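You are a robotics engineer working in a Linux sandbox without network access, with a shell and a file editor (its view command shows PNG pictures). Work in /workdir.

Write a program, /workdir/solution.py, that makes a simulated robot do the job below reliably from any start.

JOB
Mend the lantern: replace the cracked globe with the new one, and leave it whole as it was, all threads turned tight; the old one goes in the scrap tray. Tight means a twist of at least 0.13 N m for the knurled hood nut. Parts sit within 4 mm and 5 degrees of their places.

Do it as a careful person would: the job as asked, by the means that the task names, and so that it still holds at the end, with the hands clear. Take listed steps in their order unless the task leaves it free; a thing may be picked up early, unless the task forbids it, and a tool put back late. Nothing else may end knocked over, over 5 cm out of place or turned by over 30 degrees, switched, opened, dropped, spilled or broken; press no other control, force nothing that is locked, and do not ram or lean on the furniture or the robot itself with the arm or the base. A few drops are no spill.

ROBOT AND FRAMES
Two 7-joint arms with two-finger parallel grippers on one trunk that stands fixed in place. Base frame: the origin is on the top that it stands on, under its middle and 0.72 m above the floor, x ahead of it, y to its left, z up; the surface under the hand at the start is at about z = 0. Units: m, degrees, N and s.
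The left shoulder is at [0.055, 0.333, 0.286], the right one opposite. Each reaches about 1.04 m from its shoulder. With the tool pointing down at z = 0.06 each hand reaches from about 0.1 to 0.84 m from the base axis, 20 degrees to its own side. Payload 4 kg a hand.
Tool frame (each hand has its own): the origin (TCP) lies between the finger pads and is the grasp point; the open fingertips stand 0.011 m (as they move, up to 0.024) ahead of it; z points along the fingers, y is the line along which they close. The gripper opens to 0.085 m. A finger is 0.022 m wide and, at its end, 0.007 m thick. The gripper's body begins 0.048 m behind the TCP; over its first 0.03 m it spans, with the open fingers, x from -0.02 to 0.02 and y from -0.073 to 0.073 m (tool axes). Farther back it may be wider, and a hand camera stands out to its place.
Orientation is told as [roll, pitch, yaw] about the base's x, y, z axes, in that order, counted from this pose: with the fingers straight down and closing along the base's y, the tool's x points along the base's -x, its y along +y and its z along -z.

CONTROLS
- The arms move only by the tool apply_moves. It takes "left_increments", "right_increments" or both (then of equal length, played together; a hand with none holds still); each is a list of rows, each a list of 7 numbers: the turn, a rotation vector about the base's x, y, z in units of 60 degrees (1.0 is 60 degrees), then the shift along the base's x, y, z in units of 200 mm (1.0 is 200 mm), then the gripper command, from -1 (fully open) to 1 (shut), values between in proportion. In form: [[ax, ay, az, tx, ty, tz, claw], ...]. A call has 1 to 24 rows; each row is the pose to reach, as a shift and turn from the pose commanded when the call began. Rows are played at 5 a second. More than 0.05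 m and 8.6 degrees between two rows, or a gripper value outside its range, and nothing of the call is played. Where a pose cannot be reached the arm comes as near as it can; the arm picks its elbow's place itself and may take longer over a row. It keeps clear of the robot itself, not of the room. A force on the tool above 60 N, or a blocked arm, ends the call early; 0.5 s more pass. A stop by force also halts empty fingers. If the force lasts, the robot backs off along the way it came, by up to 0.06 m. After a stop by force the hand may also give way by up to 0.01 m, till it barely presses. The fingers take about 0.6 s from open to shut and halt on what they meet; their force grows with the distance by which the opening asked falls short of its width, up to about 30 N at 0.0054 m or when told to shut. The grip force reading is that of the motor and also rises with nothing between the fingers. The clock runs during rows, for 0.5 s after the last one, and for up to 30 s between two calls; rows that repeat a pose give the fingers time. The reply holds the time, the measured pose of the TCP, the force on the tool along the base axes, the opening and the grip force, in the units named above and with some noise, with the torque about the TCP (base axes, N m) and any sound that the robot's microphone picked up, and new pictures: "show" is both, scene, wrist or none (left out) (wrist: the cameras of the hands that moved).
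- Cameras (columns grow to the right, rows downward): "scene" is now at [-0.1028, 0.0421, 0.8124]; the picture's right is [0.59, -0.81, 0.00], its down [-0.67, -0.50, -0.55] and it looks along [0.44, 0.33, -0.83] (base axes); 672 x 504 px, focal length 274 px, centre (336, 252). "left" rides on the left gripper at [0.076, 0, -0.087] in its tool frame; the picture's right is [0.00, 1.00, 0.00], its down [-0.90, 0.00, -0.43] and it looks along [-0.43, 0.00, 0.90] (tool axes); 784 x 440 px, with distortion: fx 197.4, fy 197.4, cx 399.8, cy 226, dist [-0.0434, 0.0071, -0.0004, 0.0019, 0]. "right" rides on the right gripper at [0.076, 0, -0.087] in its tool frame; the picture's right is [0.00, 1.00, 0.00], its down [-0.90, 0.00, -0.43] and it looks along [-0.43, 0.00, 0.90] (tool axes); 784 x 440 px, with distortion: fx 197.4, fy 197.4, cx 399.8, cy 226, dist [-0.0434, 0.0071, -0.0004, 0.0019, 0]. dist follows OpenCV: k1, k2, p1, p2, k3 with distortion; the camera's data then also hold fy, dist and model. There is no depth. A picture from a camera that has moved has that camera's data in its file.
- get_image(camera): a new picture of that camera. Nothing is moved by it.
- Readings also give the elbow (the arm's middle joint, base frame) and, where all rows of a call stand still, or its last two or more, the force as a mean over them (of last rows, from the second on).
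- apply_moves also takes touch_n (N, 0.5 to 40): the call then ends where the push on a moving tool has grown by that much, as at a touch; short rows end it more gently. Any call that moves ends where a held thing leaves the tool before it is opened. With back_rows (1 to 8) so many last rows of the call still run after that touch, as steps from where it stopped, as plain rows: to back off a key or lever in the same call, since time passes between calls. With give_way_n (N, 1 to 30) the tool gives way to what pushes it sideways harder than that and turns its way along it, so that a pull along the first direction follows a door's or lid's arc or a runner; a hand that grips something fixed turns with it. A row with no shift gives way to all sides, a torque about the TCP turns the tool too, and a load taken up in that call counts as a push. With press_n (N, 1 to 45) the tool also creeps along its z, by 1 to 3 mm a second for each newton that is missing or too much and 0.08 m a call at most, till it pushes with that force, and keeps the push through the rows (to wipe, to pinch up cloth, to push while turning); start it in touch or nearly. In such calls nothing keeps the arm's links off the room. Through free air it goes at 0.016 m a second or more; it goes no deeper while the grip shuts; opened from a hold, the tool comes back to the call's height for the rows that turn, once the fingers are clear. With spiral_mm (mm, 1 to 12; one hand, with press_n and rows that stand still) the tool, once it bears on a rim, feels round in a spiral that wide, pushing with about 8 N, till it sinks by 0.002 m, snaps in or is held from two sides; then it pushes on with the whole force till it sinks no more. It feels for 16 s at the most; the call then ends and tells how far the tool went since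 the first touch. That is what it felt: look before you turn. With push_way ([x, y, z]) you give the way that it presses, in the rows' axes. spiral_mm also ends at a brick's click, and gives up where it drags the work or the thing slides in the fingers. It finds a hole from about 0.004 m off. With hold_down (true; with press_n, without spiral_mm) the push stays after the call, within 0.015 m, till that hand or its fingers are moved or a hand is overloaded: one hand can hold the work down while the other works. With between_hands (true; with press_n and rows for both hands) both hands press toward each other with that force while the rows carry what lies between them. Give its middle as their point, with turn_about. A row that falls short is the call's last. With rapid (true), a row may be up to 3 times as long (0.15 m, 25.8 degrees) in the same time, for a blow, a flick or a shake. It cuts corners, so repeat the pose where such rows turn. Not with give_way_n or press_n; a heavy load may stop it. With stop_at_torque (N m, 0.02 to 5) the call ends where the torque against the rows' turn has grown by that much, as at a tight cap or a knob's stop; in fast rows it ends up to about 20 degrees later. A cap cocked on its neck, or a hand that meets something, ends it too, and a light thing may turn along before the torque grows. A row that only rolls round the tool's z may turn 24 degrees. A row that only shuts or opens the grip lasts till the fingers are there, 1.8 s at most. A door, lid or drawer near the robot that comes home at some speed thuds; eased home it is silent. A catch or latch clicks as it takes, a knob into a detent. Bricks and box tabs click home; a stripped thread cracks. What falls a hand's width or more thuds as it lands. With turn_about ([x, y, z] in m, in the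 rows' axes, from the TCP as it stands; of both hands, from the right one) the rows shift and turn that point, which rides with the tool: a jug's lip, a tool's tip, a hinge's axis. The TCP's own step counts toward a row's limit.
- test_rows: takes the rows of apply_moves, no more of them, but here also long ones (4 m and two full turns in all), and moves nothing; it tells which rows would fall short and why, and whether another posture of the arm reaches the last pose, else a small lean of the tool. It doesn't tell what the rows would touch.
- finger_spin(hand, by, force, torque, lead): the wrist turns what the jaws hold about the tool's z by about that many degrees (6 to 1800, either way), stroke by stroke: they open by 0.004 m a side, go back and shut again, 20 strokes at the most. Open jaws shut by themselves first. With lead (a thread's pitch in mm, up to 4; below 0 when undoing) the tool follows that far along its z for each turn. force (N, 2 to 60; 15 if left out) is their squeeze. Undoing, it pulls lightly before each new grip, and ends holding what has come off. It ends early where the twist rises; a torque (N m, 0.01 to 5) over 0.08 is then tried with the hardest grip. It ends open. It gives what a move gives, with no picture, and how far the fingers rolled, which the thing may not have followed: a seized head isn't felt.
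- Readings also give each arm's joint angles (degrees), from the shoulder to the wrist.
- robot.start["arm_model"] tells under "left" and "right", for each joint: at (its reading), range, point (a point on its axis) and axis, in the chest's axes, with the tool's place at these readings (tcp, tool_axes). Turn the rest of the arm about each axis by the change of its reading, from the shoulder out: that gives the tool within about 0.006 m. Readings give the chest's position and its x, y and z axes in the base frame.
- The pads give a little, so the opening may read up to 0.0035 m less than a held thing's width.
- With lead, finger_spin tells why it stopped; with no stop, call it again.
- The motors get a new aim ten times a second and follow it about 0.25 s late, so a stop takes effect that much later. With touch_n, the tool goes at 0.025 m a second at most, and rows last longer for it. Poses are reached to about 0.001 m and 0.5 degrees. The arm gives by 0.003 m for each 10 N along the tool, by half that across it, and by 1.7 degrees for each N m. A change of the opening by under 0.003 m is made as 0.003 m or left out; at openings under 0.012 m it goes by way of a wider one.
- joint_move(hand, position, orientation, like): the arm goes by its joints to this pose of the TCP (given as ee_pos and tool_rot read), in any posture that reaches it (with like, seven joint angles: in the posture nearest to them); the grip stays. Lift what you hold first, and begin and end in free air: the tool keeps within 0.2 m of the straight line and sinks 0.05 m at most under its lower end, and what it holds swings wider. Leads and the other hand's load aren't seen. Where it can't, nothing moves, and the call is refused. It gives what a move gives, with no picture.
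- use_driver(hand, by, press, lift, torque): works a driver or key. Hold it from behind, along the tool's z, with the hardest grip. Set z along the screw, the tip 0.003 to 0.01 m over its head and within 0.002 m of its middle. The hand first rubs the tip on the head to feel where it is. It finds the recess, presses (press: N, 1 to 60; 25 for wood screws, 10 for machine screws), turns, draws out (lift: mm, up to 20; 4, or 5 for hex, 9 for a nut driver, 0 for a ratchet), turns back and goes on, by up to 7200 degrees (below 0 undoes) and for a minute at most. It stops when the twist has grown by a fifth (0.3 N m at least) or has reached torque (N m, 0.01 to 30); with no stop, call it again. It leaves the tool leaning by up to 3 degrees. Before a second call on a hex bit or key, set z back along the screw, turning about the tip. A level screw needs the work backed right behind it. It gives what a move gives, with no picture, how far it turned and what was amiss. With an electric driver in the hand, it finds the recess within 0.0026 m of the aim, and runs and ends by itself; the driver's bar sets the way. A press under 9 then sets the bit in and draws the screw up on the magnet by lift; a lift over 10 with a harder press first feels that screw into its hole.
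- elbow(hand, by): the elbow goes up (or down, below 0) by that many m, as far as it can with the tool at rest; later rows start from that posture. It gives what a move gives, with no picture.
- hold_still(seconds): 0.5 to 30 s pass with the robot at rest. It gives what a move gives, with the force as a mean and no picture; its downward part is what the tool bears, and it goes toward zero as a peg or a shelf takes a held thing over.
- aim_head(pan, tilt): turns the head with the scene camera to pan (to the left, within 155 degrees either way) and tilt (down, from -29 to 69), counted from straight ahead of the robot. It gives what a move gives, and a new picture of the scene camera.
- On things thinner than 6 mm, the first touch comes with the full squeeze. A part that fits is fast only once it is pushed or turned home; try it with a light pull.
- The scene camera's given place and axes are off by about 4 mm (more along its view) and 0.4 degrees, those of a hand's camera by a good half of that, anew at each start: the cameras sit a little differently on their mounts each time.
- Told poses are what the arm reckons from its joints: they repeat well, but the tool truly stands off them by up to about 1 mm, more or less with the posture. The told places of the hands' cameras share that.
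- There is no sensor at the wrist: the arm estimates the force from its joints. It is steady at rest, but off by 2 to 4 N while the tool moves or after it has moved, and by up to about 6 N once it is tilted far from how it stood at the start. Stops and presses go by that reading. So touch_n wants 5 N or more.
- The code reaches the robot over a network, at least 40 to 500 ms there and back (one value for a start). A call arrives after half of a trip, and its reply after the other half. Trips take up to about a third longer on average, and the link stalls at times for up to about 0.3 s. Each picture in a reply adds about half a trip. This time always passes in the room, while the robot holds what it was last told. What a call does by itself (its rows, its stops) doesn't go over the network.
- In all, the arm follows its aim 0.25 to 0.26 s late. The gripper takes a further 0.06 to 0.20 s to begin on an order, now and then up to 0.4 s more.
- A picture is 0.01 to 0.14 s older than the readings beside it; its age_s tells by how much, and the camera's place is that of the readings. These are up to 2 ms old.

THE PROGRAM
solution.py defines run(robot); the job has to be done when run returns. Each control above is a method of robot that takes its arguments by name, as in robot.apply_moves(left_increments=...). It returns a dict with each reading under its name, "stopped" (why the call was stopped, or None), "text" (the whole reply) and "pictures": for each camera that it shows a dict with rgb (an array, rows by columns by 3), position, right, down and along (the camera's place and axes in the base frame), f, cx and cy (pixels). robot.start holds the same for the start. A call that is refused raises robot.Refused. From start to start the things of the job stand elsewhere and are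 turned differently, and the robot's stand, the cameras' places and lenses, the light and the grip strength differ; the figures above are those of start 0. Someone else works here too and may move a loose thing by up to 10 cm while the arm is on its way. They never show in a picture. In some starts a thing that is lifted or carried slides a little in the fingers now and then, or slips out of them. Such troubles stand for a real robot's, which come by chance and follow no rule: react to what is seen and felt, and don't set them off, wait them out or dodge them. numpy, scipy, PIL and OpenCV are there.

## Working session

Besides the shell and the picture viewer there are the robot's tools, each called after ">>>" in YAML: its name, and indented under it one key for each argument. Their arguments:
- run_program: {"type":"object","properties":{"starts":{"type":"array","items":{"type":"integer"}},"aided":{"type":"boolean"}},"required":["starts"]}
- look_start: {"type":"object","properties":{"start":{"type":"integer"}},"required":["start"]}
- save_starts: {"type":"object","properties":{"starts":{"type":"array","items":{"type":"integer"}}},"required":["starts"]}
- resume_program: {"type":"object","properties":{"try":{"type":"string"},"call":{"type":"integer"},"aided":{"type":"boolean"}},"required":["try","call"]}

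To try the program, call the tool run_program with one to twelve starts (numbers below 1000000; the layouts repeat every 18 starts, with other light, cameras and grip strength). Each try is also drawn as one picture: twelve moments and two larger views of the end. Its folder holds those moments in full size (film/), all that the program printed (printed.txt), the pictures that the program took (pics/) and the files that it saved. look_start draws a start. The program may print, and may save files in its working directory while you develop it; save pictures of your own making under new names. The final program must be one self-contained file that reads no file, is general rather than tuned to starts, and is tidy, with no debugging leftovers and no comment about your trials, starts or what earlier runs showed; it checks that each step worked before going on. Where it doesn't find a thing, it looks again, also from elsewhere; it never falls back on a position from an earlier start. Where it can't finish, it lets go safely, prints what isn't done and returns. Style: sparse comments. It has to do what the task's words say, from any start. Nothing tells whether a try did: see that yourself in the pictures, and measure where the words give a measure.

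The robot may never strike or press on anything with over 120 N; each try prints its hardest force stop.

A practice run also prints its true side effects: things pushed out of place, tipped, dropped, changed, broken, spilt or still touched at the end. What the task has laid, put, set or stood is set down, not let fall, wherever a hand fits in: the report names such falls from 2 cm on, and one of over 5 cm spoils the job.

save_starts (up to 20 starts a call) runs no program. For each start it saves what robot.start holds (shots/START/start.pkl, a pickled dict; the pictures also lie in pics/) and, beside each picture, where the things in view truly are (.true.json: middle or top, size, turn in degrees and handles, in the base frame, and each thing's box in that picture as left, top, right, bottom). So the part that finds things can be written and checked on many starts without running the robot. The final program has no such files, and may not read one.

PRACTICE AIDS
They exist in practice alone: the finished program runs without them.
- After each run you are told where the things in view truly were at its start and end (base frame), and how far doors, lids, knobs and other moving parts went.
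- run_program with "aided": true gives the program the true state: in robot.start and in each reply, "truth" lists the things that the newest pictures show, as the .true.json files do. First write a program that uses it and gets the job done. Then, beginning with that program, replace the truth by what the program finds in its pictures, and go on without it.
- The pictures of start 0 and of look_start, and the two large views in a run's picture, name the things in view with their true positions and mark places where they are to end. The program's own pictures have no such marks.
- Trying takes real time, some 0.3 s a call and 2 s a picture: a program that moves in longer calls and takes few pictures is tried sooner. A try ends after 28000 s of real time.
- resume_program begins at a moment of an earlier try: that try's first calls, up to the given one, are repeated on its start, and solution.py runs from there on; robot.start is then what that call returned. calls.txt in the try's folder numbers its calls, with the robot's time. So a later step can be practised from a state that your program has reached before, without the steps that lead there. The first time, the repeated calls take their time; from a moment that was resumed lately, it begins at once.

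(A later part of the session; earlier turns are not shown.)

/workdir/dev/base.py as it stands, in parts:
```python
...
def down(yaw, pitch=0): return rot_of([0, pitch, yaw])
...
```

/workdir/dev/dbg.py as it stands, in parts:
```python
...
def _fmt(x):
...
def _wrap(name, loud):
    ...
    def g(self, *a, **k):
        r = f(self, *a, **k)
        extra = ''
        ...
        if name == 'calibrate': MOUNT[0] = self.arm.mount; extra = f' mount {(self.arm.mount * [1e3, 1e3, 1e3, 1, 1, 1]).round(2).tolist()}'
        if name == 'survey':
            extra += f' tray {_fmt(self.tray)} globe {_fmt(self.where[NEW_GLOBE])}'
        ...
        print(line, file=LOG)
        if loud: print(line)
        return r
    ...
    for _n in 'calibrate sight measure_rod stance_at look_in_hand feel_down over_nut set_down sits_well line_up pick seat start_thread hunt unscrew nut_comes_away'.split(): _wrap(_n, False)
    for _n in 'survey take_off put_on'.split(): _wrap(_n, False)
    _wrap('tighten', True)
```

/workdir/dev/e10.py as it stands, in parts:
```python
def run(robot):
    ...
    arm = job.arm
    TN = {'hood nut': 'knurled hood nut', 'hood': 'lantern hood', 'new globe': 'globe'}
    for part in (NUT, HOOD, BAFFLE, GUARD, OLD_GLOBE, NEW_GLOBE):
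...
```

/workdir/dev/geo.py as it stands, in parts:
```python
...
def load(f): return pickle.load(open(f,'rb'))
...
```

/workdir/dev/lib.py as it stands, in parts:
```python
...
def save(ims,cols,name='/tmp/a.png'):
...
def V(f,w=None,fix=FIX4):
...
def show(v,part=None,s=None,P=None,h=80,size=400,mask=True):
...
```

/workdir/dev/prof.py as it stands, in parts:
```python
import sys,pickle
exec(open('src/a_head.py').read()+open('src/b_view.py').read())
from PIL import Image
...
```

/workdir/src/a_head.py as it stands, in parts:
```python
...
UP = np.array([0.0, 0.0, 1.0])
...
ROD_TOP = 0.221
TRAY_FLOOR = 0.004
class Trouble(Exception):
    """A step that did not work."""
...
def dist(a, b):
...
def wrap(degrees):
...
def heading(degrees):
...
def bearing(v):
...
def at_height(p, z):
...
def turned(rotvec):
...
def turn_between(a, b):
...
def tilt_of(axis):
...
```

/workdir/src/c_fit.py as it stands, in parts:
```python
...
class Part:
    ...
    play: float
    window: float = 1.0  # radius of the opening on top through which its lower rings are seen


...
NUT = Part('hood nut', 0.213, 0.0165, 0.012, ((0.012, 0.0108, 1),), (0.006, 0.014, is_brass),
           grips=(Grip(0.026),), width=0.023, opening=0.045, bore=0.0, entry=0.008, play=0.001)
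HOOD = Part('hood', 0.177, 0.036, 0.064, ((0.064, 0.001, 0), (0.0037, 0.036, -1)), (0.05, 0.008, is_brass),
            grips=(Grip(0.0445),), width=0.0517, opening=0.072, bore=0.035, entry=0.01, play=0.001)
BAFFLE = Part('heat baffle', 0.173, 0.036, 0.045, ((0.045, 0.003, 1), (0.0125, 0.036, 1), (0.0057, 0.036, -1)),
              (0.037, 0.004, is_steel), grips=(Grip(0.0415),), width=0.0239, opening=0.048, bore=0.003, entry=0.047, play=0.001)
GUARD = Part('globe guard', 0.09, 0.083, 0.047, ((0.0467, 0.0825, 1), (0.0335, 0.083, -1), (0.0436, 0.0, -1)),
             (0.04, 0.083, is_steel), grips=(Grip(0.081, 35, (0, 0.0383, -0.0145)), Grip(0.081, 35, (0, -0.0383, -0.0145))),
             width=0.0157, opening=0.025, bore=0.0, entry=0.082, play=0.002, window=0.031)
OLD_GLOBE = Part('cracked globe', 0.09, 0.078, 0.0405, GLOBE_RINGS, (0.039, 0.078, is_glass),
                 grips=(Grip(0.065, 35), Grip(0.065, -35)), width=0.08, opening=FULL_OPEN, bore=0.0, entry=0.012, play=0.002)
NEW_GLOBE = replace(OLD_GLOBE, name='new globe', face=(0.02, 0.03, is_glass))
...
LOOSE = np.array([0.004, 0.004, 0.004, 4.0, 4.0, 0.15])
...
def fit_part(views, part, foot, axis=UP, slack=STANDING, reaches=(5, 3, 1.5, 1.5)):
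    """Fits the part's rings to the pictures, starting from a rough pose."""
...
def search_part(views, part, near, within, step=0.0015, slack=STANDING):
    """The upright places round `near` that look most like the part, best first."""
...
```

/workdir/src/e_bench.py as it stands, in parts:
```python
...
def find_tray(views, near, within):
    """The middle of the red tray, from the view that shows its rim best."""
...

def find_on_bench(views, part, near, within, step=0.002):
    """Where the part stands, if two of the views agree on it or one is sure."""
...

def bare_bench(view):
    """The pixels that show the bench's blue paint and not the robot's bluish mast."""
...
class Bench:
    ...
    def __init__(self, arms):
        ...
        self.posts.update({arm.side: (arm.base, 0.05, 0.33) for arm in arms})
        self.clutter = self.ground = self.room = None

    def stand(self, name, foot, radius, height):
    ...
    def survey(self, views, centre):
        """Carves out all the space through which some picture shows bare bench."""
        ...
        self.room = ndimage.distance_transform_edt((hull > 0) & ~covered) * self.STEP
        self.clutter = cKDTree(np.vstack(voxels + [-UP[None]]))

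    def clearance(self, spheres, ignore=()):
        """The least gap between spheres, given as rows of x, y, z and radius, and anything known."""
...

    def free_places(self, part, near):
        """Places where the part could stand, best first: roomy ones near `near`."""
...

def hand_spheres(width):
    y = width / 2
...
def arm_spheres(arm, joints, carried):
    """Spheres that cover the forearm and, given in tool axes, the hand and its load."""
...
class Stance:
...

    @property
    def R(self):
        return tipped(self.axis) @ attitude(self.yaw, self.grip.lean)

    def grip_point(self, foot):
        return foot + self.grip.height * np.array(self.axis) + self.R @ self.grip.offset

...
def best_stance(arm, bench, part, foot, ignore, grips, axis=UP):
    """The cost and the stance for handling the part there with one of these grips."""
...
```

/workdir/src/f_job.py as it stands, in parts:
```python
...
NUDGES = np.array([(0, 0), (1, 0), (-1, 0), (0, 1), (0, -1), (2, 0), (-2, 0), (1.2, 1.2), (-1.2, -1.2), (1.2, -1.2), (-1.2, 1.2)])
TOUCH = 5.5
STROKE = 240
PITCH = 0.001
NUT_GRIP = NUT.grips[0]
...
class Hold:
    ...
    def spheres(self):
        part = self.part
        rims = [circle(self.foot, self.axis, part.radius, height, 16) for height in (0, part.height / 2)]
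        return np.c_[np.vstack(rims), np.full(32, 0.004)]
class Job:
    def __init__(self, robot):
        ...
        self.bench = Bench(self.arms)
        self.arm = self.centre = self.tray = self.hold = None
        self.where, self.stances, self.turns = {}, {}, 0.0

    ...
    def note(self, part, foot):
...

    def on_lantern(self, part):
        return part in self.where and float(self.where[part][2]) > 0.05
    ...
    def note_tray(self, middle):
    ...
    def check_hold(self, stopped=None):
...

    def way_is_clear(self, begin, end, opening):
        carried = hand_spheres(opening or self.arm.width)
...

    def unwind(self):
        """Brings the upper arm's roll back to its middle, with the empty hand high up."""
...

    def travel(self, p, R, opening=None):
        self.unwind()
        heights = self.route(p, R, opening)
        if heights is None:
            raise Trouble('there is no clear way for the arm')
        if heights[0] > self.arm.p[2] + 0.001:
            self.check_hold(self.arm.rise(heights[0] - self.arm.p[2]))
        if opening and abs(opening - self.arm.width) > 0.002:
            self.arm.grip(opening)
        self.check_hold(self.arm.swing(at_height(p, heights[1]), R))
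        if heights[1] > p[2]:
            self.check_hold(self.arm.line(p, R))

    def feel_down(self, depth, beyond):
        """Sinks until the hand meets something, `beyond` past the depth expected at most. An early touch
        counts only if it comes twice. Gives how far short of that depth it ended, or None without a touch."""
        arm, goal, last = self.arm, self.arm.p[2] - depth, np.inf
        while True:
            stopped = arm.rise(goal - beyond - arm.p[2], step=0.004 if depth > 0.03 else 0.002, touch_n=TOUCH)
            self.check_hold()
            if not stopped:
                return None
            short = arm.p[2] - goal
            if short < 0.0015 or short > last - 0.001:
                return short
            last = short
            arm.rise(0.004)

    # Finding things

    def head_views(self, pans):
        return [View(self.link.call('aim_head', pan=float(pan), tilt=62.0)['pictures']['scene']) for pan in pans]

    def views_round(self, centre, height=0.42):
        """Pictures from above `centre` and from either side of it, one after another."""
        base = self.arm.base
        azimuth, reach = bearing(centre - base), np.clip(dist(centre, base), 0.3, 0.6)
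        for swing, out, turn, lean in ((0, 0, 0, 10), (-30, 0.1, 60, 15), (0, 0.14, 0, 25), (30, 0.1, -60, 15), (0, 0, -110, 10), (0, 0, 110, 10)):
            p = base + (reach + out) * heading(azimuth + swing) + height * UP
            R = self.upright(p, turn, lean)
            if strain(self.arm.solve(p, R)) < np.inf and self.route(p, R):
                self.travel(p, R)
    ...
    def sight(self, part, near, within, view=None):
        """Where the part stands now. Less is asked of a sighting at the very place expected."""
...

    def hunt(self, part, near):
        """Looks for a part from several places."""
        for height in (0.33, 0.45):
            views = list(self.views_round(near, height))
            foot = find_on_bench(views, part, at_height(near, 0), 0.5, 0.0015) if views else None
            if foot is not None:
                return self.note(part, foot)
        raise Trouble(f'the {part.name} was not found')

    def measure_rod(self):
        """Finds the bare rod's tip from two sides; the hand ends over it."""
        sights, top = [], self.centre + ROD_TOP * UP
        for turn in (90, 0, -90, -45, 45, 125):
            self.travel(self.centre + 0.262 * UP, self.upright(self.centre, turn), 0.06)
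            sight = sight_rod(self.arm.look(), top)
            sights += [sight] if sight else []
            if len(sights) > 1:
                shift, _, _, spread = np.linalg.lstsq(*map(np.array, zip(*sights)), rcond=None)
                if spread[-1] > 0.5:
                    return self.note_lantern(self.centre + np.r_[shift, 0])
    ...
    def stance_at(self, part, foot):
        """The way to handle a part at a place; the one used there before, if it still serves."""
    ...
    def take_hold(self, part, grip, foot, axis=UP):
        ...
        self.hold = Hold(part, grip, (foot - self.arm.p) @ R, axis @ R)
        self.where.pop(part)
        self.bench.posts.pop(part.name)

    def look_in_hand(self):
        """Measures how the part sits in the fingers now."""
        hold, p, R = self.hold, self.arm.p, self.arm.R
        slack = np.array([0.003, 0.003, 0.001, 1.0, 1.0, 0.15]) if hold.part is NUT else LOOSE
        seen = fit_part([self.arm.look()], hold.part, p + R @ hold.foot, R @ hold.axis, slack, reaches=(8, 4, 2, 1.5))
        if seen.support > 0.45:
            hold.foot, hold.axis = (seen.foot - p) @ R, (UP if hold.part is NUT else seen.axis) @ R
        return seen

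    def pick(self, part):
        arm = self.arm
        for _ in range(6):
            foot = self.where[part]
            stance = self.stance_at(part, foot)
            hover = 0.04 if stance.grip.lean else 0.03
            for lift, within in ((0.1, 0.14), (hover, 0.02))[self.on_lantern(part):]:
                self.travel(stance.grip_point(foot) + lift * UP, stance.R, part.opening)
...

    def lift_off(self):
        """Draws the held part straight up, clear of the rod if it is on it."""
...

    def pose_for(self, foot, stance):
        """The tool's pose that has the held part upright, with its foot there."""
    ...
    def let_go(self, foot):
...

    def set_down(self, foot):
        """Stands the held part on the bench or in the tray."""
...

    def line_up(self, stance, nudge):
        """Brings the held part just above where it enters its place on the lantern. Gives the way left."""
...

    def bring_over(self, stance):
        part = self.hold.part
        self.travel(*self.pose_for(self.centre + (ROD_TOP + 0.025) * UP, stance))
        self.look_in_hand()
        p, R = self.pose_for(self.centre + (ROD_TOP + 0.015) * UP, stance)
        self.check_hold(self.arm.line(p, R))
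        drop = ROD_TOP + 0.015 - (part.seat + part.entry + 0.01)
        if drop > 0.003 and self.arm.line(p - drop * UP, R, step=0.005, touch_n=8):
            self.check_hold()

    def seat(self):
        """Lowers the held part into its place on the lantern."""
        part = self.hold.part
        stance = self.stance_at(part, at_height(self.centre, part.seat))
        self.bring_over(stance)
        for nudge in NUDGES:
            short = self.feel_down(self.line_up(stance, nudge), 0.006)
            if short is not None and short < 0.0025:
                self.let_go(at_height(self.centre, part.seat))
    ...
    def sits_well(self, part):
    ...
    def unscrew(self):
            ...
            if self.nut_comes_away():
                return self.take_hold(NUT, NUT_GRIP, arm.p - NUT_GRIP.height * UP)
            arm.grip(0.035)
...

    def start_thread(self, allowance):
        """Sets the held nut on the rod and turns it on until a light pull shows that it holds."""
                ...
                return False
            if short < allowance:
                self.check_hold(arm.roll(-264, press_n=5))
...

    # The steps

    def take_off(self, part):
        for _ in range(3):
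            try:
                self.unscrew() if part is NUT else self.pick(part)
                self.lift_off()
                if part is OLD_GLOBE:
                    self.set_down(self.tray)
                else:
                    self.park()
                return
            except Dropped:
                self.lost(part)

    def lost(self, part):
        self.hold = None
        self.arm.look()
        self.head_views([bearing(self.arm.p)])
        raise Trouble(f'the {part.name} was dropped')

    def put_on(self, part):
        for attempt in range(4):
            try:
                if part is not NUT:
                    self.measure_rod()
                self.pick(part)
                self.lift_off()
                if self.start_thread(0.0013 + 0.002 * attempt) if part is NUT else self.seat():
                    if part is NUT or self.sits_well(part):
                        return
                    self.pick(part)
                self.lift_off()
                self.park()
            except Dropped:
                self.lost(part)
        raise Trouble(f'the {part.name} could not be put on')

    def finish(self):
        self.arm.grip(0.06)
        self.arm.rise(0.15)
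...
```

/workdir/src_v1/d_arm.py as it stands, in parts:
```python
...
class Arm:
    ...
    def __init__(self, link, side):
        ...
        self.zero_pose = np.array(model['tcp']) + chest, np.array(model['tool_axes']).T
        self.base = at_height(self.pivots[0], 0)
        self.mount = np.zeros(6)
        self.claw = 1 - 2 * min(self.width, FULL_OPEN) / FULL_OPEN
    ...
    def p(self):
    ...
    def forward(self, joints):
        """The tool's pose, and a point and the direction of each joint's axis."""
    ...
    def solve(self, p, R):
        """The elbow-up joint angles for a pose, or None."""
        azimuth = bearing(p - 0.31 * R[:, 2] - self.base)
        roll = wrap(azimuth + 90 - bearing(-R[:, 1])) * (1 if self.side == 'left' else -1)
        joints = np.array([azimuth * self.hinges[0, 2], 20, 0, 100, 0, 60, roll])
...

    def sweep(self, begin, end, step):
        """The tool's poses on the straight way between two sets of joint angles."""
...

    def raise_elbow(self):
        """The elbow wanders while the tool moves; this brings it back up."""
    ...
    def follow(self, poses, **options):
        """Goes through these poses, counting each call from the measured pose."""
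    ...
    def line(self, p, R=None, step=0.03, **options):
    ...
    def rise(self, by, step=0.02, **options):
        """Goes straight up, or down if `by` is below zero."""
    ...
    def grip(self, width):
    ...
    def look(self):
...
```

```bash
cd /workdir; cat > dev/drops.py <<'E'
exec(open('/workdir/dev/lib.py').read())
import re,os,ast
PARTS={p.name:p for p in (NUT,HOOD,BAFFLE,GUARD,OLD_GLOBE,NEW_GLOBE)}
def W(run,n):
    d=pickle.load(open(f'/workdir/runs/{run}/{n:03d}.pkl','rb')); return V(f'{run}/{n:03d}',fix=d['mount'])
def drops(pat='024_*'):
    out=[]
    for log in sorted(glob.glob(f'/workdir/runs/{pat}/log.txt')):
        run=log.split('/')[-2]
        nums=sorted(os.path.basename(x)[:-4] for x in glob.glob(f'/workdir/runs/{run}/[0-9]*.pkl'))
        for l in open(log):
            m=re.match(r'DROP (.*?) (away|back|hover|REAL).*? (\d+) (\{.*)',l)
            if not m: continue
            n0=int(m[3]); t=ast.literal_eval(m[4]); later=[x for x in nums if int(x[:3])>n0]
            k=[i for i,x in enumerate(later) if x.endswith('s')][0]
            far=[int(x) for x in later[:k]]
            close=[int(x) for x in later[k+1:k+4] if not x.endswith('s')]
            close=[n for n in close if dist(W(run,n).d['p'],t['centre'])<.004]
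            out.append(dict(run=run,part=PARTS[m[1]],t=t,far=far,close=close,c=np.array(t['centre'])))
    return out
E
python - <<'E'
exec(open('/workdir/dev/drops.py').read())
D=drops(); ims=[]
for d in D:
    if d['t']['tilt']>8 and d['close'] and len(ims)<24:
        print(len(ims),d['run'],d['part'].name,d['t']['tilt'],d['t']['yaw'],d['far'],d['close'])
        ims.append(show(W(d['run'],d['close'][0]),P=d['c'],h=30 if d['part'] is NUT else 70,size=240,mask=False))
save(ims,6)
E
```

```text
0 024_start50 hood nut 88 156.0 [110, 112, 114, 116, 118, 122] [128, 133, 139]
1 024_start50 heat baffle 132 127.0 [217, 219, 221, 223, 225, 229] [233, 236, 240]
2 024_start50 globe guard 22 -120.0 [264, 266, 268, 270, 272, 276] [281, 284, 289]
3 024_start50 cracked globe 90 165.0 [306, 308, 310, 312, 315, 319] [323, 326, 332]
4 024_start50 new globe 90 -24.0 [352, 354, 356, 358, 360, 364] [368, 371, 375]
5 024_start51 hood 53 72.0 [133, 135, 137, 139, 141, 145] [149, 152, 157]
6 024_start51 heat baffle 133 -170.0 [173, 175, 177, 179, 181, 185] [190, 193, 198]
7 024_start52 hood 180 104.0 [138, 140, 142, 144, 146, 150] [154, 157, 161]
8 024_start52 heat baffle 132 112.0 [207, 209, 211, 214, 216, 220] [224, 227, 232]
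9 024_start53 globe guard 180 51.0 [205, 207, 209, 211, 213, 217] [221, 224, 229]
10 024_start53 new globe 180 93.0 [281, 283, 285, 287, 289, 293] [298, 303]
11 024_start54 heat baffle 11 -131.0 [199, 201, 203, 205, 207, 211] [215, 218, 223]
12 024_start54 globe guard 90 -110.0 [241, 243, 245, 247, 249, 253] [258, 263, 269]
13 024_start54 cracked globe 90 87.0 [288, 290, 292, 294, 296, 300] [303, 306, 311]
14 024_start55 hood 159 62.0 [169, 171, 173, 175, 177, 181] [185, 189, 193]
15 024_start57 hood nut 180 44.0 [145, 147, 149, 151, 153, 157] [162, 166, 171]
16 024_start57 globe guard 90 82.0 [252, 254, 256, 258, 260, 264] [269, 274, 280]
17 024_start59 hood nut 180 -14.0 [131, 133, 135, 137, 141] [147, 150, 155]
18 024_start59 globe guard 180 -166.0 [285, 287, 289, 291, 293, 297] [301, 304, 309]
19 024_start60 globe guard 180 -145.0 [225, 227, 229, 231, 233, 237] [242, 247, 253]
20 024_start60 new globe 90 -23.0 [302, 304, 306, 308, 310, 314] [319, 322, 328]
```

View /tmp/a.png

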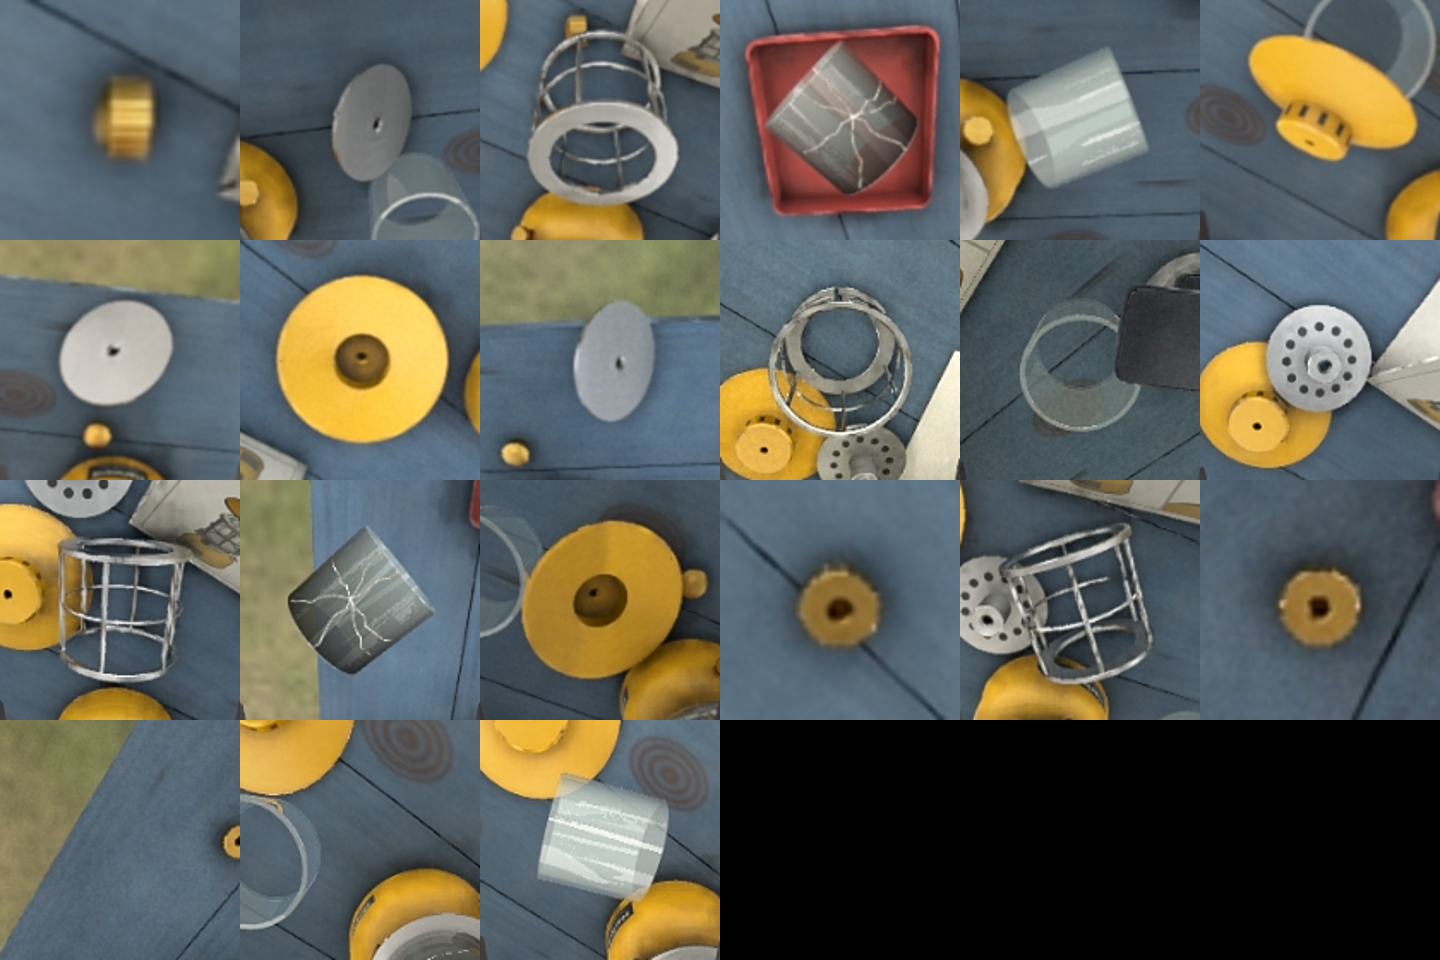

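```bash
cd /workdir; python - <<'E'
def sub(f,a,b,n=1):
    s=open(f).read(); assert s.count(a)>=1,(f,a); open(f,'w').write(s.replace(a,b) if n==0 else s.replace(a,b,n))
def between(f,a,b,new):
    s=open(f).read(); i=s.index(a); k=s.index(b,i) if b else len(s); open(f,'w').write(s[:i]+new+s[k:])
c='src/c_fit.py'; e='src/e_bench.py'; j='src/f_job.py'; h='src/a_head.py'; d='src/d_arm.py'

between(d,'    def sweep(self','    def raise_elbow','''    def joint_way(self, begin, end):
        """Joint angles on the joints' straight way between two poses, or None."""
        first, last = self.solve(*begin), self.solve(*end)
        return None if first is None or last is None else np.linspace(first, last, 25)

    def level_way(self, begin, end, point):
        """Joint angles on a way that doesn't tip the load and takes `point` (tool axes) round the base, or None."""
        straight = self.joint_way(begin, end)
        if straight is None:
            return None
        a, b = (p + R @ point - self.base for p, R in (begin, end))
        swing = wrap(bearing(b) - bearing(a))
        roll = swing - (straight[-1, 6] - straight[0, 6]) * self.handedness
        rest = turn_between(turned(roll * UP) @ begin[1], end[1])
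        way = []
        for s in np.linspace(0, 1, 19):
            R = turned(s * rest) @ turned(s * roll * UP) @ begin[1]
            reach, z = (1 - s) * np.array([np.hypot(*a[:2]), a[2]]) + s * np.array([np.hypot(*b[:2]), b[2]])
            joints = self.solve(self.base + reach * heading(bearing(a) + s * swing) + z * UP - R @ point, R)
            if joints is None or (way and np.abs(joints - way[-1]).max() > 45):
                return None
            way.append(joints)
        return np.array(way)

    def take_way(self, way, step=0.035):
        """Follows a list of joint angles with the tool."""
        coarse = [self.forward(joints)[:2] for joints in way]
        strides = [max(np.linalg.norm(q - p) / step, np.linalg.norm(turn_between(R, B)) / 7.3, 1e-6)
                   for (p, R), (q, B) in zip(coarse, coarse[1:])]
        along = np.r_[0, np.cumsum(strides)]
        marks = np.linspace(0, along[-1], int(along[-1]) + 2)[1:]
        poses = [self.forward(joints)[:2] for joints in np.transpose([np.interp(marks, along, joint) for joint in way.T])]
        for k in range(0, len(poses), 12):
            self.raise_elbow()
            stopped = self.follow(poses[k:k + 12])
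            if stopped:
                return stopped
        return self.raise_elbow()

    def swing(self, p, R):
        way = self.joint_way(self.pose, (p, R))
        if way is None:
            raise Trouble(f'the {self.side} arm cannot reach a pose')
        return self.take_way(way)

''')
sub(d,"* (1 if self.side == 'left' else -1)","* self.handedness")
sub(d,"        self.base = at_height(self.pivots[0], 0)\n","        self.base, self.handedness = at_height(self.pivots[0], 0), 1 if side == 'left' else -1\n")
sub(d,'''    @property
    def width(self)''','''    @property
    def pose(self):
        return self.p, self.R

    @property
    def width(self)''')

sub(e,"self.clutter = self.ground = self.room = None","self.clutter = self.ground = self.room = self.inland = None")
sub(e,"        self.clutter = cKDTree(","        self.inland = ndimage.distance_transform_edt(hull) * self.STEP\n        self.clutter = cKDTree(")
between(e,'    def free_places','def hand_spheres','''    def from_edge(self, place):
        column, row = np.round((place - self.ground[0, 0])[:2] / self.STEP).astype(int).clip(0, len(self.ground) - 1)
        return self.inland[row, column]

    def free_places(self, part, near):
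        """Places where the part could stand, best first: roomy ones near `near`."""
        room = self.room - part.radius
        for name, (foot, radius, height) in self.posts.items():
            if name != part.name:
                room = np.minimum(room, np.linalg.norm(self.ground[..., :2] - foot[:2], axis=-1) - radius - part.radius - 0.02 * (height > 0.05))
        merit = np.minimum(room, 0.045) + 0.2 * np.minimum(self.inland, 0.2) - 0.12 * np.linalg.norm(self.ground[..., :2] - near[:2], axis=-1)
        places, merit = self.ground[::2, ::2][room[::2, ::2] > 0.015], merit[::2, ::2][room[::2, ::2] > 0.015]
        return list(places[np.argsort(-merit)])


''')

sub(j,"TOUCH = 5.5\n","CARRY = 0.03\nOVER_ROD = ROD_TOP + 0.022\nTOUCH = 5.5\n")
sub(j,"for height in (0, part.height / 2)]","for height in (0, part.rings[0][1])]")
between(j,'    def way_is_clear','    def unwind','''    def held_foot(self):
        return self.arm.p + self.arm.R @ self.hold.foot

    def is_clear(self, way, opening=None, margin=0.012):
        carried = hand_spheres(opening or self.arm.width)
        if self.hold:
            carried = np.vstack([carried, self.hold.spheres()])
        return all(self.bench.clearance(arm_spheres(self.arm, joints, carried)) > margin for joints in way)

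    def route(self, begin, end, opening=None, lifts=(0, 0.03, 0.07, 0.11, 0.15, 0.19, 0.23, 0.27, 0.32, 0.38, 0.44)):
        """The lowest clear way between two poses: up, across and down. Gives the lift and the way across, or None."""
        arm, lowest = self.arm, min(begin[0][2], end[0][2])
        for lift in lifts:
            ends = [(at_height(p, max(p[2], lowest + lift)), R) for p, R in (begin, end)]
            way = arm.level_way(*ends, self.hold.foot) if self.hold else arm.joint_way(*ends)
            if self.hold and (way is None or max(map(strain, way[1:])) == np.inf):
                way = arm.joint_way(*ends) if lift > 0.1 else None
            if way is not None and self.is_clear(way[::-1], opening):
                return lift, way
        return None

''')
between(j,'    def travel(self','    def feel_down','''    def travel(self, p, R, opening=None):
        arm = self.arm
        self.unwind()
        route = self.route(arm.pose, (p, R), opening)
        if route is None:
            raise Trouble('there is no clear way for the arm')
        climb = arm.forward(route[1][0])[0][2] - arm.p[2]
        if climb > 0.002:
            self.check_hold(arm.rise(climb, step=0.025))
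        if opening and abs(opening - arm.width) > 0.002:
            arm.grip(opening)
        self.check_hold(arm.take_way(route[1]))
        if arm.p[2] - p[2] > 0.003:
            self.check_hold(arm.line(p, R))

    def hop(self, R, direction, reach):
        """The poses that take the held part from over the rod down to carrying height beside the lantern."""
        corners = np.array([(0, OVER_ROD), (reach - 0.035, OVER_ROD), (reach, OVER_ROD - 0.035), (reach, CARRY)])
        along = np.r_[0, np.cumsum(np.linalg.norm(np.diff(corners, axis=0), axis=1))]
        swing = wrap(bearing(self.centre + reach * direction - self.arm.base) - bearing(self.centre - self.arm.base))
        poses = []
        for s in np.linspace(0, 1, int(along[-1] / 0.042) + 2):
            out, z = (np.interp(s * along[-1], along, values) for values in corners.T)
            B = turned(s * swing * UP) @ R
            poses.append((self.centre + out * direction + z * UP - B @ self.hold.foot, B))
        return poses

    def best_hop(self, R, other=None):
        """A part that falls from high up is easily lost, so it spends little time there and away from the bench's
        edge. `other` is the pose that the part comes from or goes on to."""
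        angles = [*range(0, 360, 20)] + ([bearing(other[0] + other[1] @ self.hold.foot - self.centre)] if other else [])
        options, best = [], (np.inf, None)
        for direction in heading(np.array(angles, float)):
            for reach in max(self.hold.part.radius, 0.03) + np.array([0.09, 0.12, 0.16]):
                landing = self.centre + reach * direction
                risk = 5 * max(0, 0.3 - self.bench.from_edge(landing)) + 5 * reach
                options.append((risk + (dist(landing, other[0]) if other else 0), direction, reach))
        for cost, direction, reach in sorted(options, key=lambda option: option[0]):
            if cost > best[0] - 0.15:
                break
            poses = self.hop(R, direction, reach)
            way = [self.arm.solve(*pose) for pose in poses[1:]]
            cost += 0.4 * max(map(strain, way))
            if cost < best[0] and self.is_clear(way[::-1]):
                cost += 0.5 * (not self.is_clear(way[-3:], margin=0.03))
                route = self.route(poses[-1], other) if other else (0,)
                if route and cost + 8 * route[0] < best[0]:
                    best = cost + 8 * route[0], poses
        return best[1]

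''')
sub(j,"self.route(p, R):","self.route(self.arm.pose, (p, R)):")
between(j,'    def lift_off','    def pose_for','''    def lift_off(self, onward=None):
        """Lifts the held part to carrying height; off the lantern, by way of the rod's top."""
        arm = self.arm
        if self.held_foot()[2] < 0.05:
            return self.check_hold(arm.rise(CARRY, step=0.01))
        poses = self.best_hop(arm.R, onward)
        self.check_hold(arm.rise(0.02, step=0.004))
        self.check_hold(arm.rise(OVER_ROD - self.held_foot()[2], step=0.012))
        if poses:
            self.check_hold(arm.follow(poses[1:]))
            self.bench.landing = self.held_foot()

''')
between(j,'    def set_down','    def line_up','''    def pose_over(self, foot):
        """The pose from which the held part is set down at a place on the bench or in the tray."""
        return self.pose_for(foot + (CARRY + 5 * foot[2]) * UP, self.stance_at(self.hold.part, foot))

    def set_down(self, foot):
        self.travel(*self.pose_over(foot))
        self.look_in_hand()
        self.check_hold(self.arm.line(*self.pose_over(foot)))
        short = self.feel_down(self.held_foot()[2] - foot[2], 0.012)
        if short is not None and short < 0.012:
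            self.let_go(foot)
            return True
        self.arm.rise(CARRY)
        return False

    def parking_place(self):
        """A free place for the held part that it gets to low and with ease, away from the lantern."""
        part, base, here, options = self.hold.part, self.arm.base, self.held_foot(), []
        for foot in self.bench.free_places(part, here):
            if 0.24 < dist(foot, base) < 0.72 and dist(foot, self.centre) > 0.13 + part.radius and all(dist(foot, other) > 0.05 for _, other in options):
                cost, stance = best_stance(self.arm, self.bench, part, foot, (), (self.hold.grip,))
                route = cost < np.inf and self.route(self.arm.pose, self.pose_for(foot + CARRY * UP, stance))
                crowding = max(0, 0.12 + part.radius - dist(foot, self.landing))
                options.append((cost + 0.05 * len(options) + 8 * (route[0] + crowding) if route else np.inf, foot))
                if len(options) == 24 or min(cost for cost, _ in options) < 0.5 + 0.05 * len(options):
                    break
        cost, foot = min(options, key=lambda option: option[0], default=(np.inf, None))
        if cost == np.inf:
            raise Trouble(f'there is no free place for the {part.name}')
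        return foot

    def park(self):
        for _ in range(3):
            foot = self.parking_place()
            if self.set_down(foot):
                return
            self.bench.stand(f'something at {foot}', foot, 0.04, 0.08)
        raise Trouble(f'the {self.hold.part.name} could not be set down')

''')
sub(j,"self.bench.landing = self.held_foot()","self.landing = self.held_foot()")
sub(j,"self.arm = self.centre = self.tray = self.hold = None","self.arm = self.centre = self.tray = self.landing = self.hold = None")
between(j,'    def bring_over','    def seat(self','''    def bring_over(self, stance):
        """Takes the held part over the rod and down to where it enters its place."""
        arm, part = self.arm, self.hold.part
        if self.held_foot()[2] < 0.07:
            self.look_in_hand()
            top = self.pose_for(self.centre + OVER_ROD * UP, stance)
            poses = self.best_hop(top[1], arm.pose)
            self.travel(*(poses[-1] if poses else top))
            if poses:
                self.check_hold(arm.follow(poses[-2::-1]))
        self.look_in_hand()
        p, R = self.pose_for(self.centre + (ROD_TOP + 0.015) * UP, stance)
        self.check_hold(arm.line(p, R))
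        drop = ROD_TOP + 0.015 - (part.seat + part.entry + 0.01)
        if drop > 0.003 and arm.line(p - drop * UP, R, step=0.005, touch_n=8):
            self.check_hold()

''')
E
grep -n "def sits_well" -A8 src/f_job.py; python - <<'E'
exec(open('/workdir/dev/drops.py').read())
B0=replace(BAFFLE,rings=((0.045,0.003,0),)+BAFFLE.rings[1:])
for log in sorted(glob.glob('/workdir/runs/02[13]*/log.txt')):
    run=log.split('/')[-2]
    for l in open(log):
        m=re.match(r'#(\d+) \[\d+\] sits_well\((.*?)\)',l)
        if m:
            v=W(run,int(m[1])); part=PARTS[m[2]]; part=B0 if part is BAFFLE else part
            t=[t for t in v.d['truth'] if t['name']=={'hood':'lantern hood','new globe':'globe'}.get(part.name,part.name)][0]
            f=at_height(t['centre'],part.seat); out=[]
            for dz in (0,-.005,-.01):
                top=replace(part,rings=part.rings[:2])
                s=fit_part([v],top,f+dz*UP); out.append(f'{s.support:.2f}/{dist(s.foot,f)*1000:.1f}')
            print(run[4:],part.name,*out)
E
```

```text
436:    def sits_well(self, part):
437-        top_only = replace(part, rings=part.rings[:2])
438-        seen = fit_part([self.arm.look()], top_only, at_height(self.centre, part.seat), slack=LOOSE)
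439-        off = seen.foot + part.rings[0][1] * (seen.axis - UP) - at_height(self.centre, part.seat)
440-        return seen.support > 0.25 and np.hypot(*off[:2]) < 0.0033 and abs(off[2]) < 0.003
441-
442-    # The nut
443-
444-    def over_nut(self, lift, turn):
start0 new globe 0.49/1.4 0.49/1.7 0.14/2.3
start0 globe guard 0.64/0.6 0.44/1.1 0.40/3.6
start0 heat baffle 0.62/2.5 0.66/1.1 0.27/2.5
start0 hood 0.71/0.6 0.65/0.2 0.14/2.3
start1 new globe 0.51/1.2 0.52/1.3 0.53/1.5
start4 new globe 0.60/0.6 0.51/0.4 0.51/0.1
start4 globe guard 0.75/0.6 0.68/1.0 0.35/3.5
start4 heat baffle 0.56/0.8 0.50/1.1 0.26/3.0
start4 hood 0.74/0.0 0.68/0.7 0.21/3.4
start8 new globe 0.62/1.5 0.57/1.3 0.54/1.1
start8 globe guard 0.79/1.1 0.73/1.2 0.32/4.0
start8 heat baffle 0.67/0.6 0.76/0.9 0.25/2.2
start8 hood 0.70/0.3 0.64/0.6 0.27/2.4
start37 new globe 0.71/2.0 0.64/1.9 0.57/1.6
start37 globe guard 0.75/1.4 0.72/2.0 0.35/4.2
start37 heat baffle 0.75/0.8 0.74/1.4 0.22/4.2
start37 hood 0.81/1.4 0.69/1.1 0.49/1.0
start42 new globe 0.51/0.9 0.56/0.7 0.56/0.6
start42 globe guard 0.76/1.4 0.71/1.4 0.35/3.7
start42 heat baffle 0.55/0.9 0.59/1.4 0.19/2.3
start42 hood 0.66/0.2 0.64/0.6 0.20/3.6
start43 new globe 0.65/0.4 0.61/0.6 0.15/1.7
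start43 globe guard 0.78/0.7 0.62/1.1 0.38/3.9
start43 heat baffle 0.64/0.8 0.60/0.7 0.20/2.8
start43 heat baffle 0.64/1.6 0.74/0.7 0.42/2.6
start43 heat baffle 0.56/0.6 0.62/1.1 0.15/3.2
start43 heat baffle 0.65/0.7 0.64/1.3 0.18/3.7
start46 new globe 0.68/0.8 0.51/1.0 0.53/1.3
start46 globe guard 0.76/1.8 0.72/1.4 0.41/1.8
start46 heat baffle 0.75/0.6 0.80/0.5 0.63/1.8
start46 hood 0.84/1.2 0.86/0.8 0.44/1.6
start49 new globe 0.62/0.5 0.51/0.3 0.51/0.1
start49 globe guard 0.77/0.2 0.66/0.7 0.38/3.1
start49 heat baffle 0.64/0.5 0.74/0.9 0.20/2.7
start49 hood 0.66/0.8 0.65/0.3 0.27/0.6
```

```bash
cd /workdir; cat > dev/ed.py <<'E'
def sub(f,a,b,n=1):
    s=open(f).read(); assert s.count(a)>=1,(f,a); open(f,'w').write(s.replace(a,b) if n==0 else s.replace(a,b,n))
def between(f,a,b,new):
    s=open(f).read(); i=s.index(a); k=s.index(b,i) if b else len(s); open(f,'w').write(s[:i]+new+s[k:])
c='src/c_fit.py'; e='src/e_bench.py'; j='src/f_job.py'; h='src/a_head.py'; d='src/d_arm.py'; b='src/b_view.py'
E
python - <<'E'
exec(open('/workdir/dev/ed.py').read())
sub(c,"    window: float = 1.0 ","    carry: float = 0.03  # height at which its foot is carried\n    window: float = 1.0 ")
sub(c,"bore=0.0, entry=0.012, play=0.002)","bore=0.0, entry=0.012, play=0.002, carry=0.045)")
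sub(j,"CARRY = 0.03\n","")
sub(j,"(reach, CARRY)])","(reach, self.hold.part.carry)])")
sub(j,"arm.rise(CARRY, step=0.01)","arm.rise(self.hold.part.carry + 5 * self.held_foot()[2] * (self.held_foot()[2] > 0.003), step=0.01)")
sub(j,"arm.rise(self.hold.part.carry + 5 * self.held_foot()[2] * (self.held_foot()[2] > 0.003), step=0.01)","arm.rise(self.carry_height(self.held_foot()), step=0.01)")
sub(j,"foot + (CARRY + 5 * foot[2]) * UP","foot + self.carry_height(foot) * UP")
sub(j,"self.arm.rise(CARRY)","self.arm.rise(0.03)")
sub(j,"foot + CARRY * UP","foot + part.carry * UP")
sub(j,"    def lift_off(","""    def carry_height(self, place):
        return 0.05 if dist(place, self.tray) < 0.1 else self.hold.part.carry

    def lift_off(""")
between(j,"    def look_in_hand","    def pick(",'''    def look_in_hand(self):
        """Measures how the part sits in the fingers now; it may have slid down."""
        hold, (p, R), view = self.hold, self.arm.pose, self.arm.look()
        self.check_hold()
        slack = np.array([0.003, 0.003, 0.001, 1.0, 1.0, 0.15]) if hold.part is NUT else LOOSE
        seen = None
        for slide in np.arange(4) * min(0.008, hold.part.height / 4):
            fitted = fit_part([view], hold.part, p + R @ hold.foot - slide * UP, R @ hold.axis, slack, reaches=(8, 4, 2, 1.5))
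            seen = fitted if seen is None or fitted.support > seen.support + 0.05 else seen
            if seen.support > 0.6:
                break
        if seen.support > 0.45:
            hold.foot, hold.axis = (seen.foot - p) @ R, (hold.axis if hold.part is NUT else seen.axis @ R)
        return seen

''')
between(j,"    def sits_well","    # The nut",'''    def sits_well(self, part):
        seat = at_height(self.centre, part.seat)
        top = replace(part, rings=(part.rings[0][:2] + (0,), part.rings[1])) if part is BAFFLE else replace(part, rings=part.rings[:2])
        seen = fit_part([self.arm.look()], top, seat)
        return seen.support > 0.3 and dist(seen.foot, seat) < 0.004

''')
between(j,"    def hunt(","    def measure_rod",'''    def hunt(self, part, near):
        """Looks for a part from several places, on the lantern and on the bench."""
        others = [foot for other, foot in self.where.items() if other is not part and not self.on_lantern(other)]
        for middle, height in ((near, 0.34), (self.centre, 0.42)):
            views = list(self.views_round(at_height(middle, 0), height))
            if views:
                foot = find_on_lantern(views, part, self.centre)
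                foot = find_on_bench(views, part, at_height(middle, 0), 0.5, 0.0015, others) if foot is None else foot
                if foot is not None:
                    return self.note(part, foot + TRAY_FLOOR * UP * (dist(foot, self.tray) < 0.06))
        raise Trouble(f'the {part.name} was not found')

    def measure_tray(self):
        for view in self.views_round(at_height(self.tray, 0), 0.3):
            middle = find_tray([view], self.tray, 0.2)
            if middle is not None:
                return self.note_tray(middle)

''')
between(e,"def find_on_bench","def bare_bench",'''def agreement(views, part, sighting):
    """The support of the two views that show the sighting best."""
    supports = sorted(fit_part([view], part, sighting.foot, sighting.axis, reaches=(1.5,)).support for view in views)
    return np.mean(supports[-2:])


def find_on_bench(views, part, near, within, step=0.002, taken=()):
    """Where the part stands, away from the places that are `taken`."""
    best = (0.5, None)
    for sighting in search_part(views, part, near, within, step):
        support = agreement(views, part, sighting)
        if support > best[0] and all(dist(sighting.foot, foot) > 0.03 for foot in taken):
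            best = support, at_height(sighting.foot, near[2])
    return best[1]


def find_on_lantern(views, part, centre):
    """Where the part stands on the lantern: in its place or caught higher up."""
    best = (0.4, None)
    for z in np.arange(part.seat, ROD_TOP + 0.003, 0.006):
        for sighting in search_part(views, part, at_height(centre, z), 0.03, slack=LOOSE)[:2]:
            support = agreement(views, part, sighting)
            if support > best[0] and tilt_of(sighting.axis) < 5:
                best = support, sighting.foot
    return at_height(best[1], part.seat) if best[1] is not None and best[1][2] < part.seat + 0.003 else best[1]


''')
sub(j,"            return self.take_hold(NUT, NUT_GRIP","            self.threaded = False\n                return self.take_hold(NUT, NUT_GRIP")
sub(j,"self.where, self.stances, self.turns = {}, {}, 0.0","self.where, self.stances, self.threaded, self.turns = {}, {}, True, 0.0")
sub(j,"                    self.hold = None\n                    self.note(NUT","                    self.hold, self.threaded = None, True\n                    self.note(NUT")
sub(j,"""        self.where.pop(part)
        self.bench.posts.pop(part.name)
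""","""        self.forget(part)
""")
sub(j,"    def on_lantern(","""    def forget(self, part):
        self.where.pop(part, None)
        self.bench.posts.pop(part.name, None)

    def on_lantern(""")
between(j,"    # The steps",None,'''    # The steps

    def recover(self, part):
        """Finds a part again after it slipped out of the hand."""
        near = self.held_foot() if self.hold else self.centre
        self.hold, self.threaded = None, False
        self.forget(part)
        self.arm.rise(max(0.02, 0.3 - self.arm.p[2]), step=0.015)
        self.arm.grip(0.06)
        self.hunt(part, near)

    def take_up(self, part):
        self.unscrew() if part is NUT and self.threaded else self.pick(part)

    def put_aside(self, part):
        self.take_up(part)
        self.lift_off()
        self.park()
        return True

    def scrap(self, part):
        self.take_up(part)
        self.lift_off(self.pose_over(self.tray))
        if not self.set_down(self.tray):
            self.park()
        self.measure_tray()
        foot = self.sight(part, self.where[part], 0.03)
        return dist(self.where[part] if foot is None else foot, self.tray) < 0.03

    def put_on(self, part):
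        if part is not NUT and not self.on_lantern(part):
            self.measure_rod()
        self.take_up(part)
        if self.held_foot()[2] < 0.05:
            self.lift_off()
        else:
            self.draw_off_rod()
        if self.start_thread() if part is NUT else self.seat():
            if self.tighten() if part is NUT else self.sits_well(part):
                return True
            self.take_up(part)
        self.lift_off()
        self.park()
        return False

    def step(self, action, part):
        """Tries a step until it has worked; a part that slips out is found and taken up again."""
        failures = 0
        for _ in range(10):
            try:
                if action(part):
                    return
                failures += 1
            except Dropped:
                self.recover(part)
            if failures == 4:
                break
        raise Trouble(f'it did not work with the {part.name}')

    def mend(self):
        self.survey()
        for part in (NUT, HOOD, BAFFLE, GUARD):
            self.step(self.put_aside, part)
        self.step(self.scrap, OLD_GLOBE)
        for part in (NEW_GLOBE, GUARD, BAFFLE, HOOD, NUT):
            self.step(self.put_on, part)

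    def finish(self):
        self.arm.grip(0.06)
        self.arm.rise(0.15)


def run(robot):
    job = Job(robot)
    job.mend()
    job.finish()
    print('The lantern is mended.')
''')
sub(j,'''        self.check_hold(arm.rise(0.02, step=0.004))
        self.check_hold(arm.rise(OVER_ROD - self.held_foot()[2], step=0.012))
''','''        self.draw_off_rod()
''')
sub(j,"    def lift_off(",'''    def draw_off_rod(self):
        self.check_hold(self.arm.rise(min(0.02, OVER_ROD - self.held_foot()[2]), step=0.004))
        if self.held_foot()[2] < OVER_ROD - 0.002:
            self.check_hold(self.arm.rise(OVER_ROD - self.held_foot()[2], step=0.012))

    def lift_off(''')
sub(j,"def start_thread(self, allowance):","def start_thread(self):")
sub(j,"        for nudge in NUDGES:\n            short = self.feel_down(self.line_up(stance, nudge) - 0.006","        for nudge in NUDGES:\n            short = self.feel_down(self.line_up(stance, nudge) - 0.006")
sub(j,"if short < allowance:","if short < 0.0013 + self.allowance:")
sub(j,"""            self.look_in_hand()
        return False

    def tighten""","""            self.look_in_hand()
        self.allowance += 0.002
        return False

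    def tighten""")
sub(j,"self.threaded, self.turns = {}, {}, True, 0.0","self.threaded = {}, {}, True\n        self.turns = self.allowance = 0.0")
sub('dev/dbg.py',"'survey take_off put_on'","'survey put_aside scrap put_on recover measure_tray parking_place'")
sub('dev/dbg.py',"        if name == 'survey':","        if name in ('hunt',): extra = ' at ' + _fmt(self.where[a[0]]); loud_ = True\n        if name == 'measure_tray': extra = ' ' + _fmt(self.tray)\n        if name == 'survey':")
sub('dev/dbg.py',"if loud: print(line)","if loud or name == 'hunt' or (name in ('put_on', 'scrap') and not r): print(line)")
E
sed -n '/def start_thread/,/# The steps/p' src/f_job.py; ./mk.sh dev/dbg.py
```

```text
    def start_thread(self):
        """Sets the held nut on the rod and turns it on until a light pull shows that it holds."""
        arm = self.arm
        stance = Stance(NUT_GRIP, bearing(self.centre - arm.base) + 180 + 130)
        self.bring_over(stance)
        for nudge in NUDGES:
            short = self.feel_down(self.line_up(stance, nudge) - 0.006, 0.005)
            if short is None:
                return False
            if short < 0.0013 + self.allowance:
                self.check_hold(arm.roll(-264, press_n=5))
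                arm.rise(0.0015)
                if not self.nut_comes_away():
                    self.hold, self.threaded = None, True
                    self.note(NUT, self.centre + NUT.seat * UP)
                    return True
                arm.rise(0.006)
                arm.roll(264)
            else:
                arm.rise(0.004)
            self.look_in_hand()
        self.allowance += 0.002
        return False

    def tighten(self):
        """Runs the nut down; it is tight when the twist rises and a second try moves it no further."""
        arm, turns = self.arm, 264 / 360
        self.over_nut(0.0058, STROKE / 2)
        while turns + STROKE / 360 < min(self.turns, 7) - 1.5:
            self.pinch_nut()
            stopped = arm.roll(-STROKE, lift=-PITCH * STROKE / 360, stop_at_torque=0.3)
            arm.grip(0.035)
            if stopped:
                break
            arm.roll(STROKE)
            turns += STROKE / 360
        was_tight = False
        self.over_nut(max(0.006 - turns * PITCH, 0) + 0.0005, 75)
        for _ in range(20):
            rolled, why = arm.spin(150, torque=0.2)
            turns += rolled / 360
            tight = 'rose to the torque' in why
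            if tight and was_tight and rolled < 30:
                return turns > 4
            was_tight = tight
            arm.roll(wrap(bearing(self.upright(self.centre)[:, 1]) - bearing(arm.R[:, 1])) + 75)
        return False

    # The steps
1454 solution.py
```

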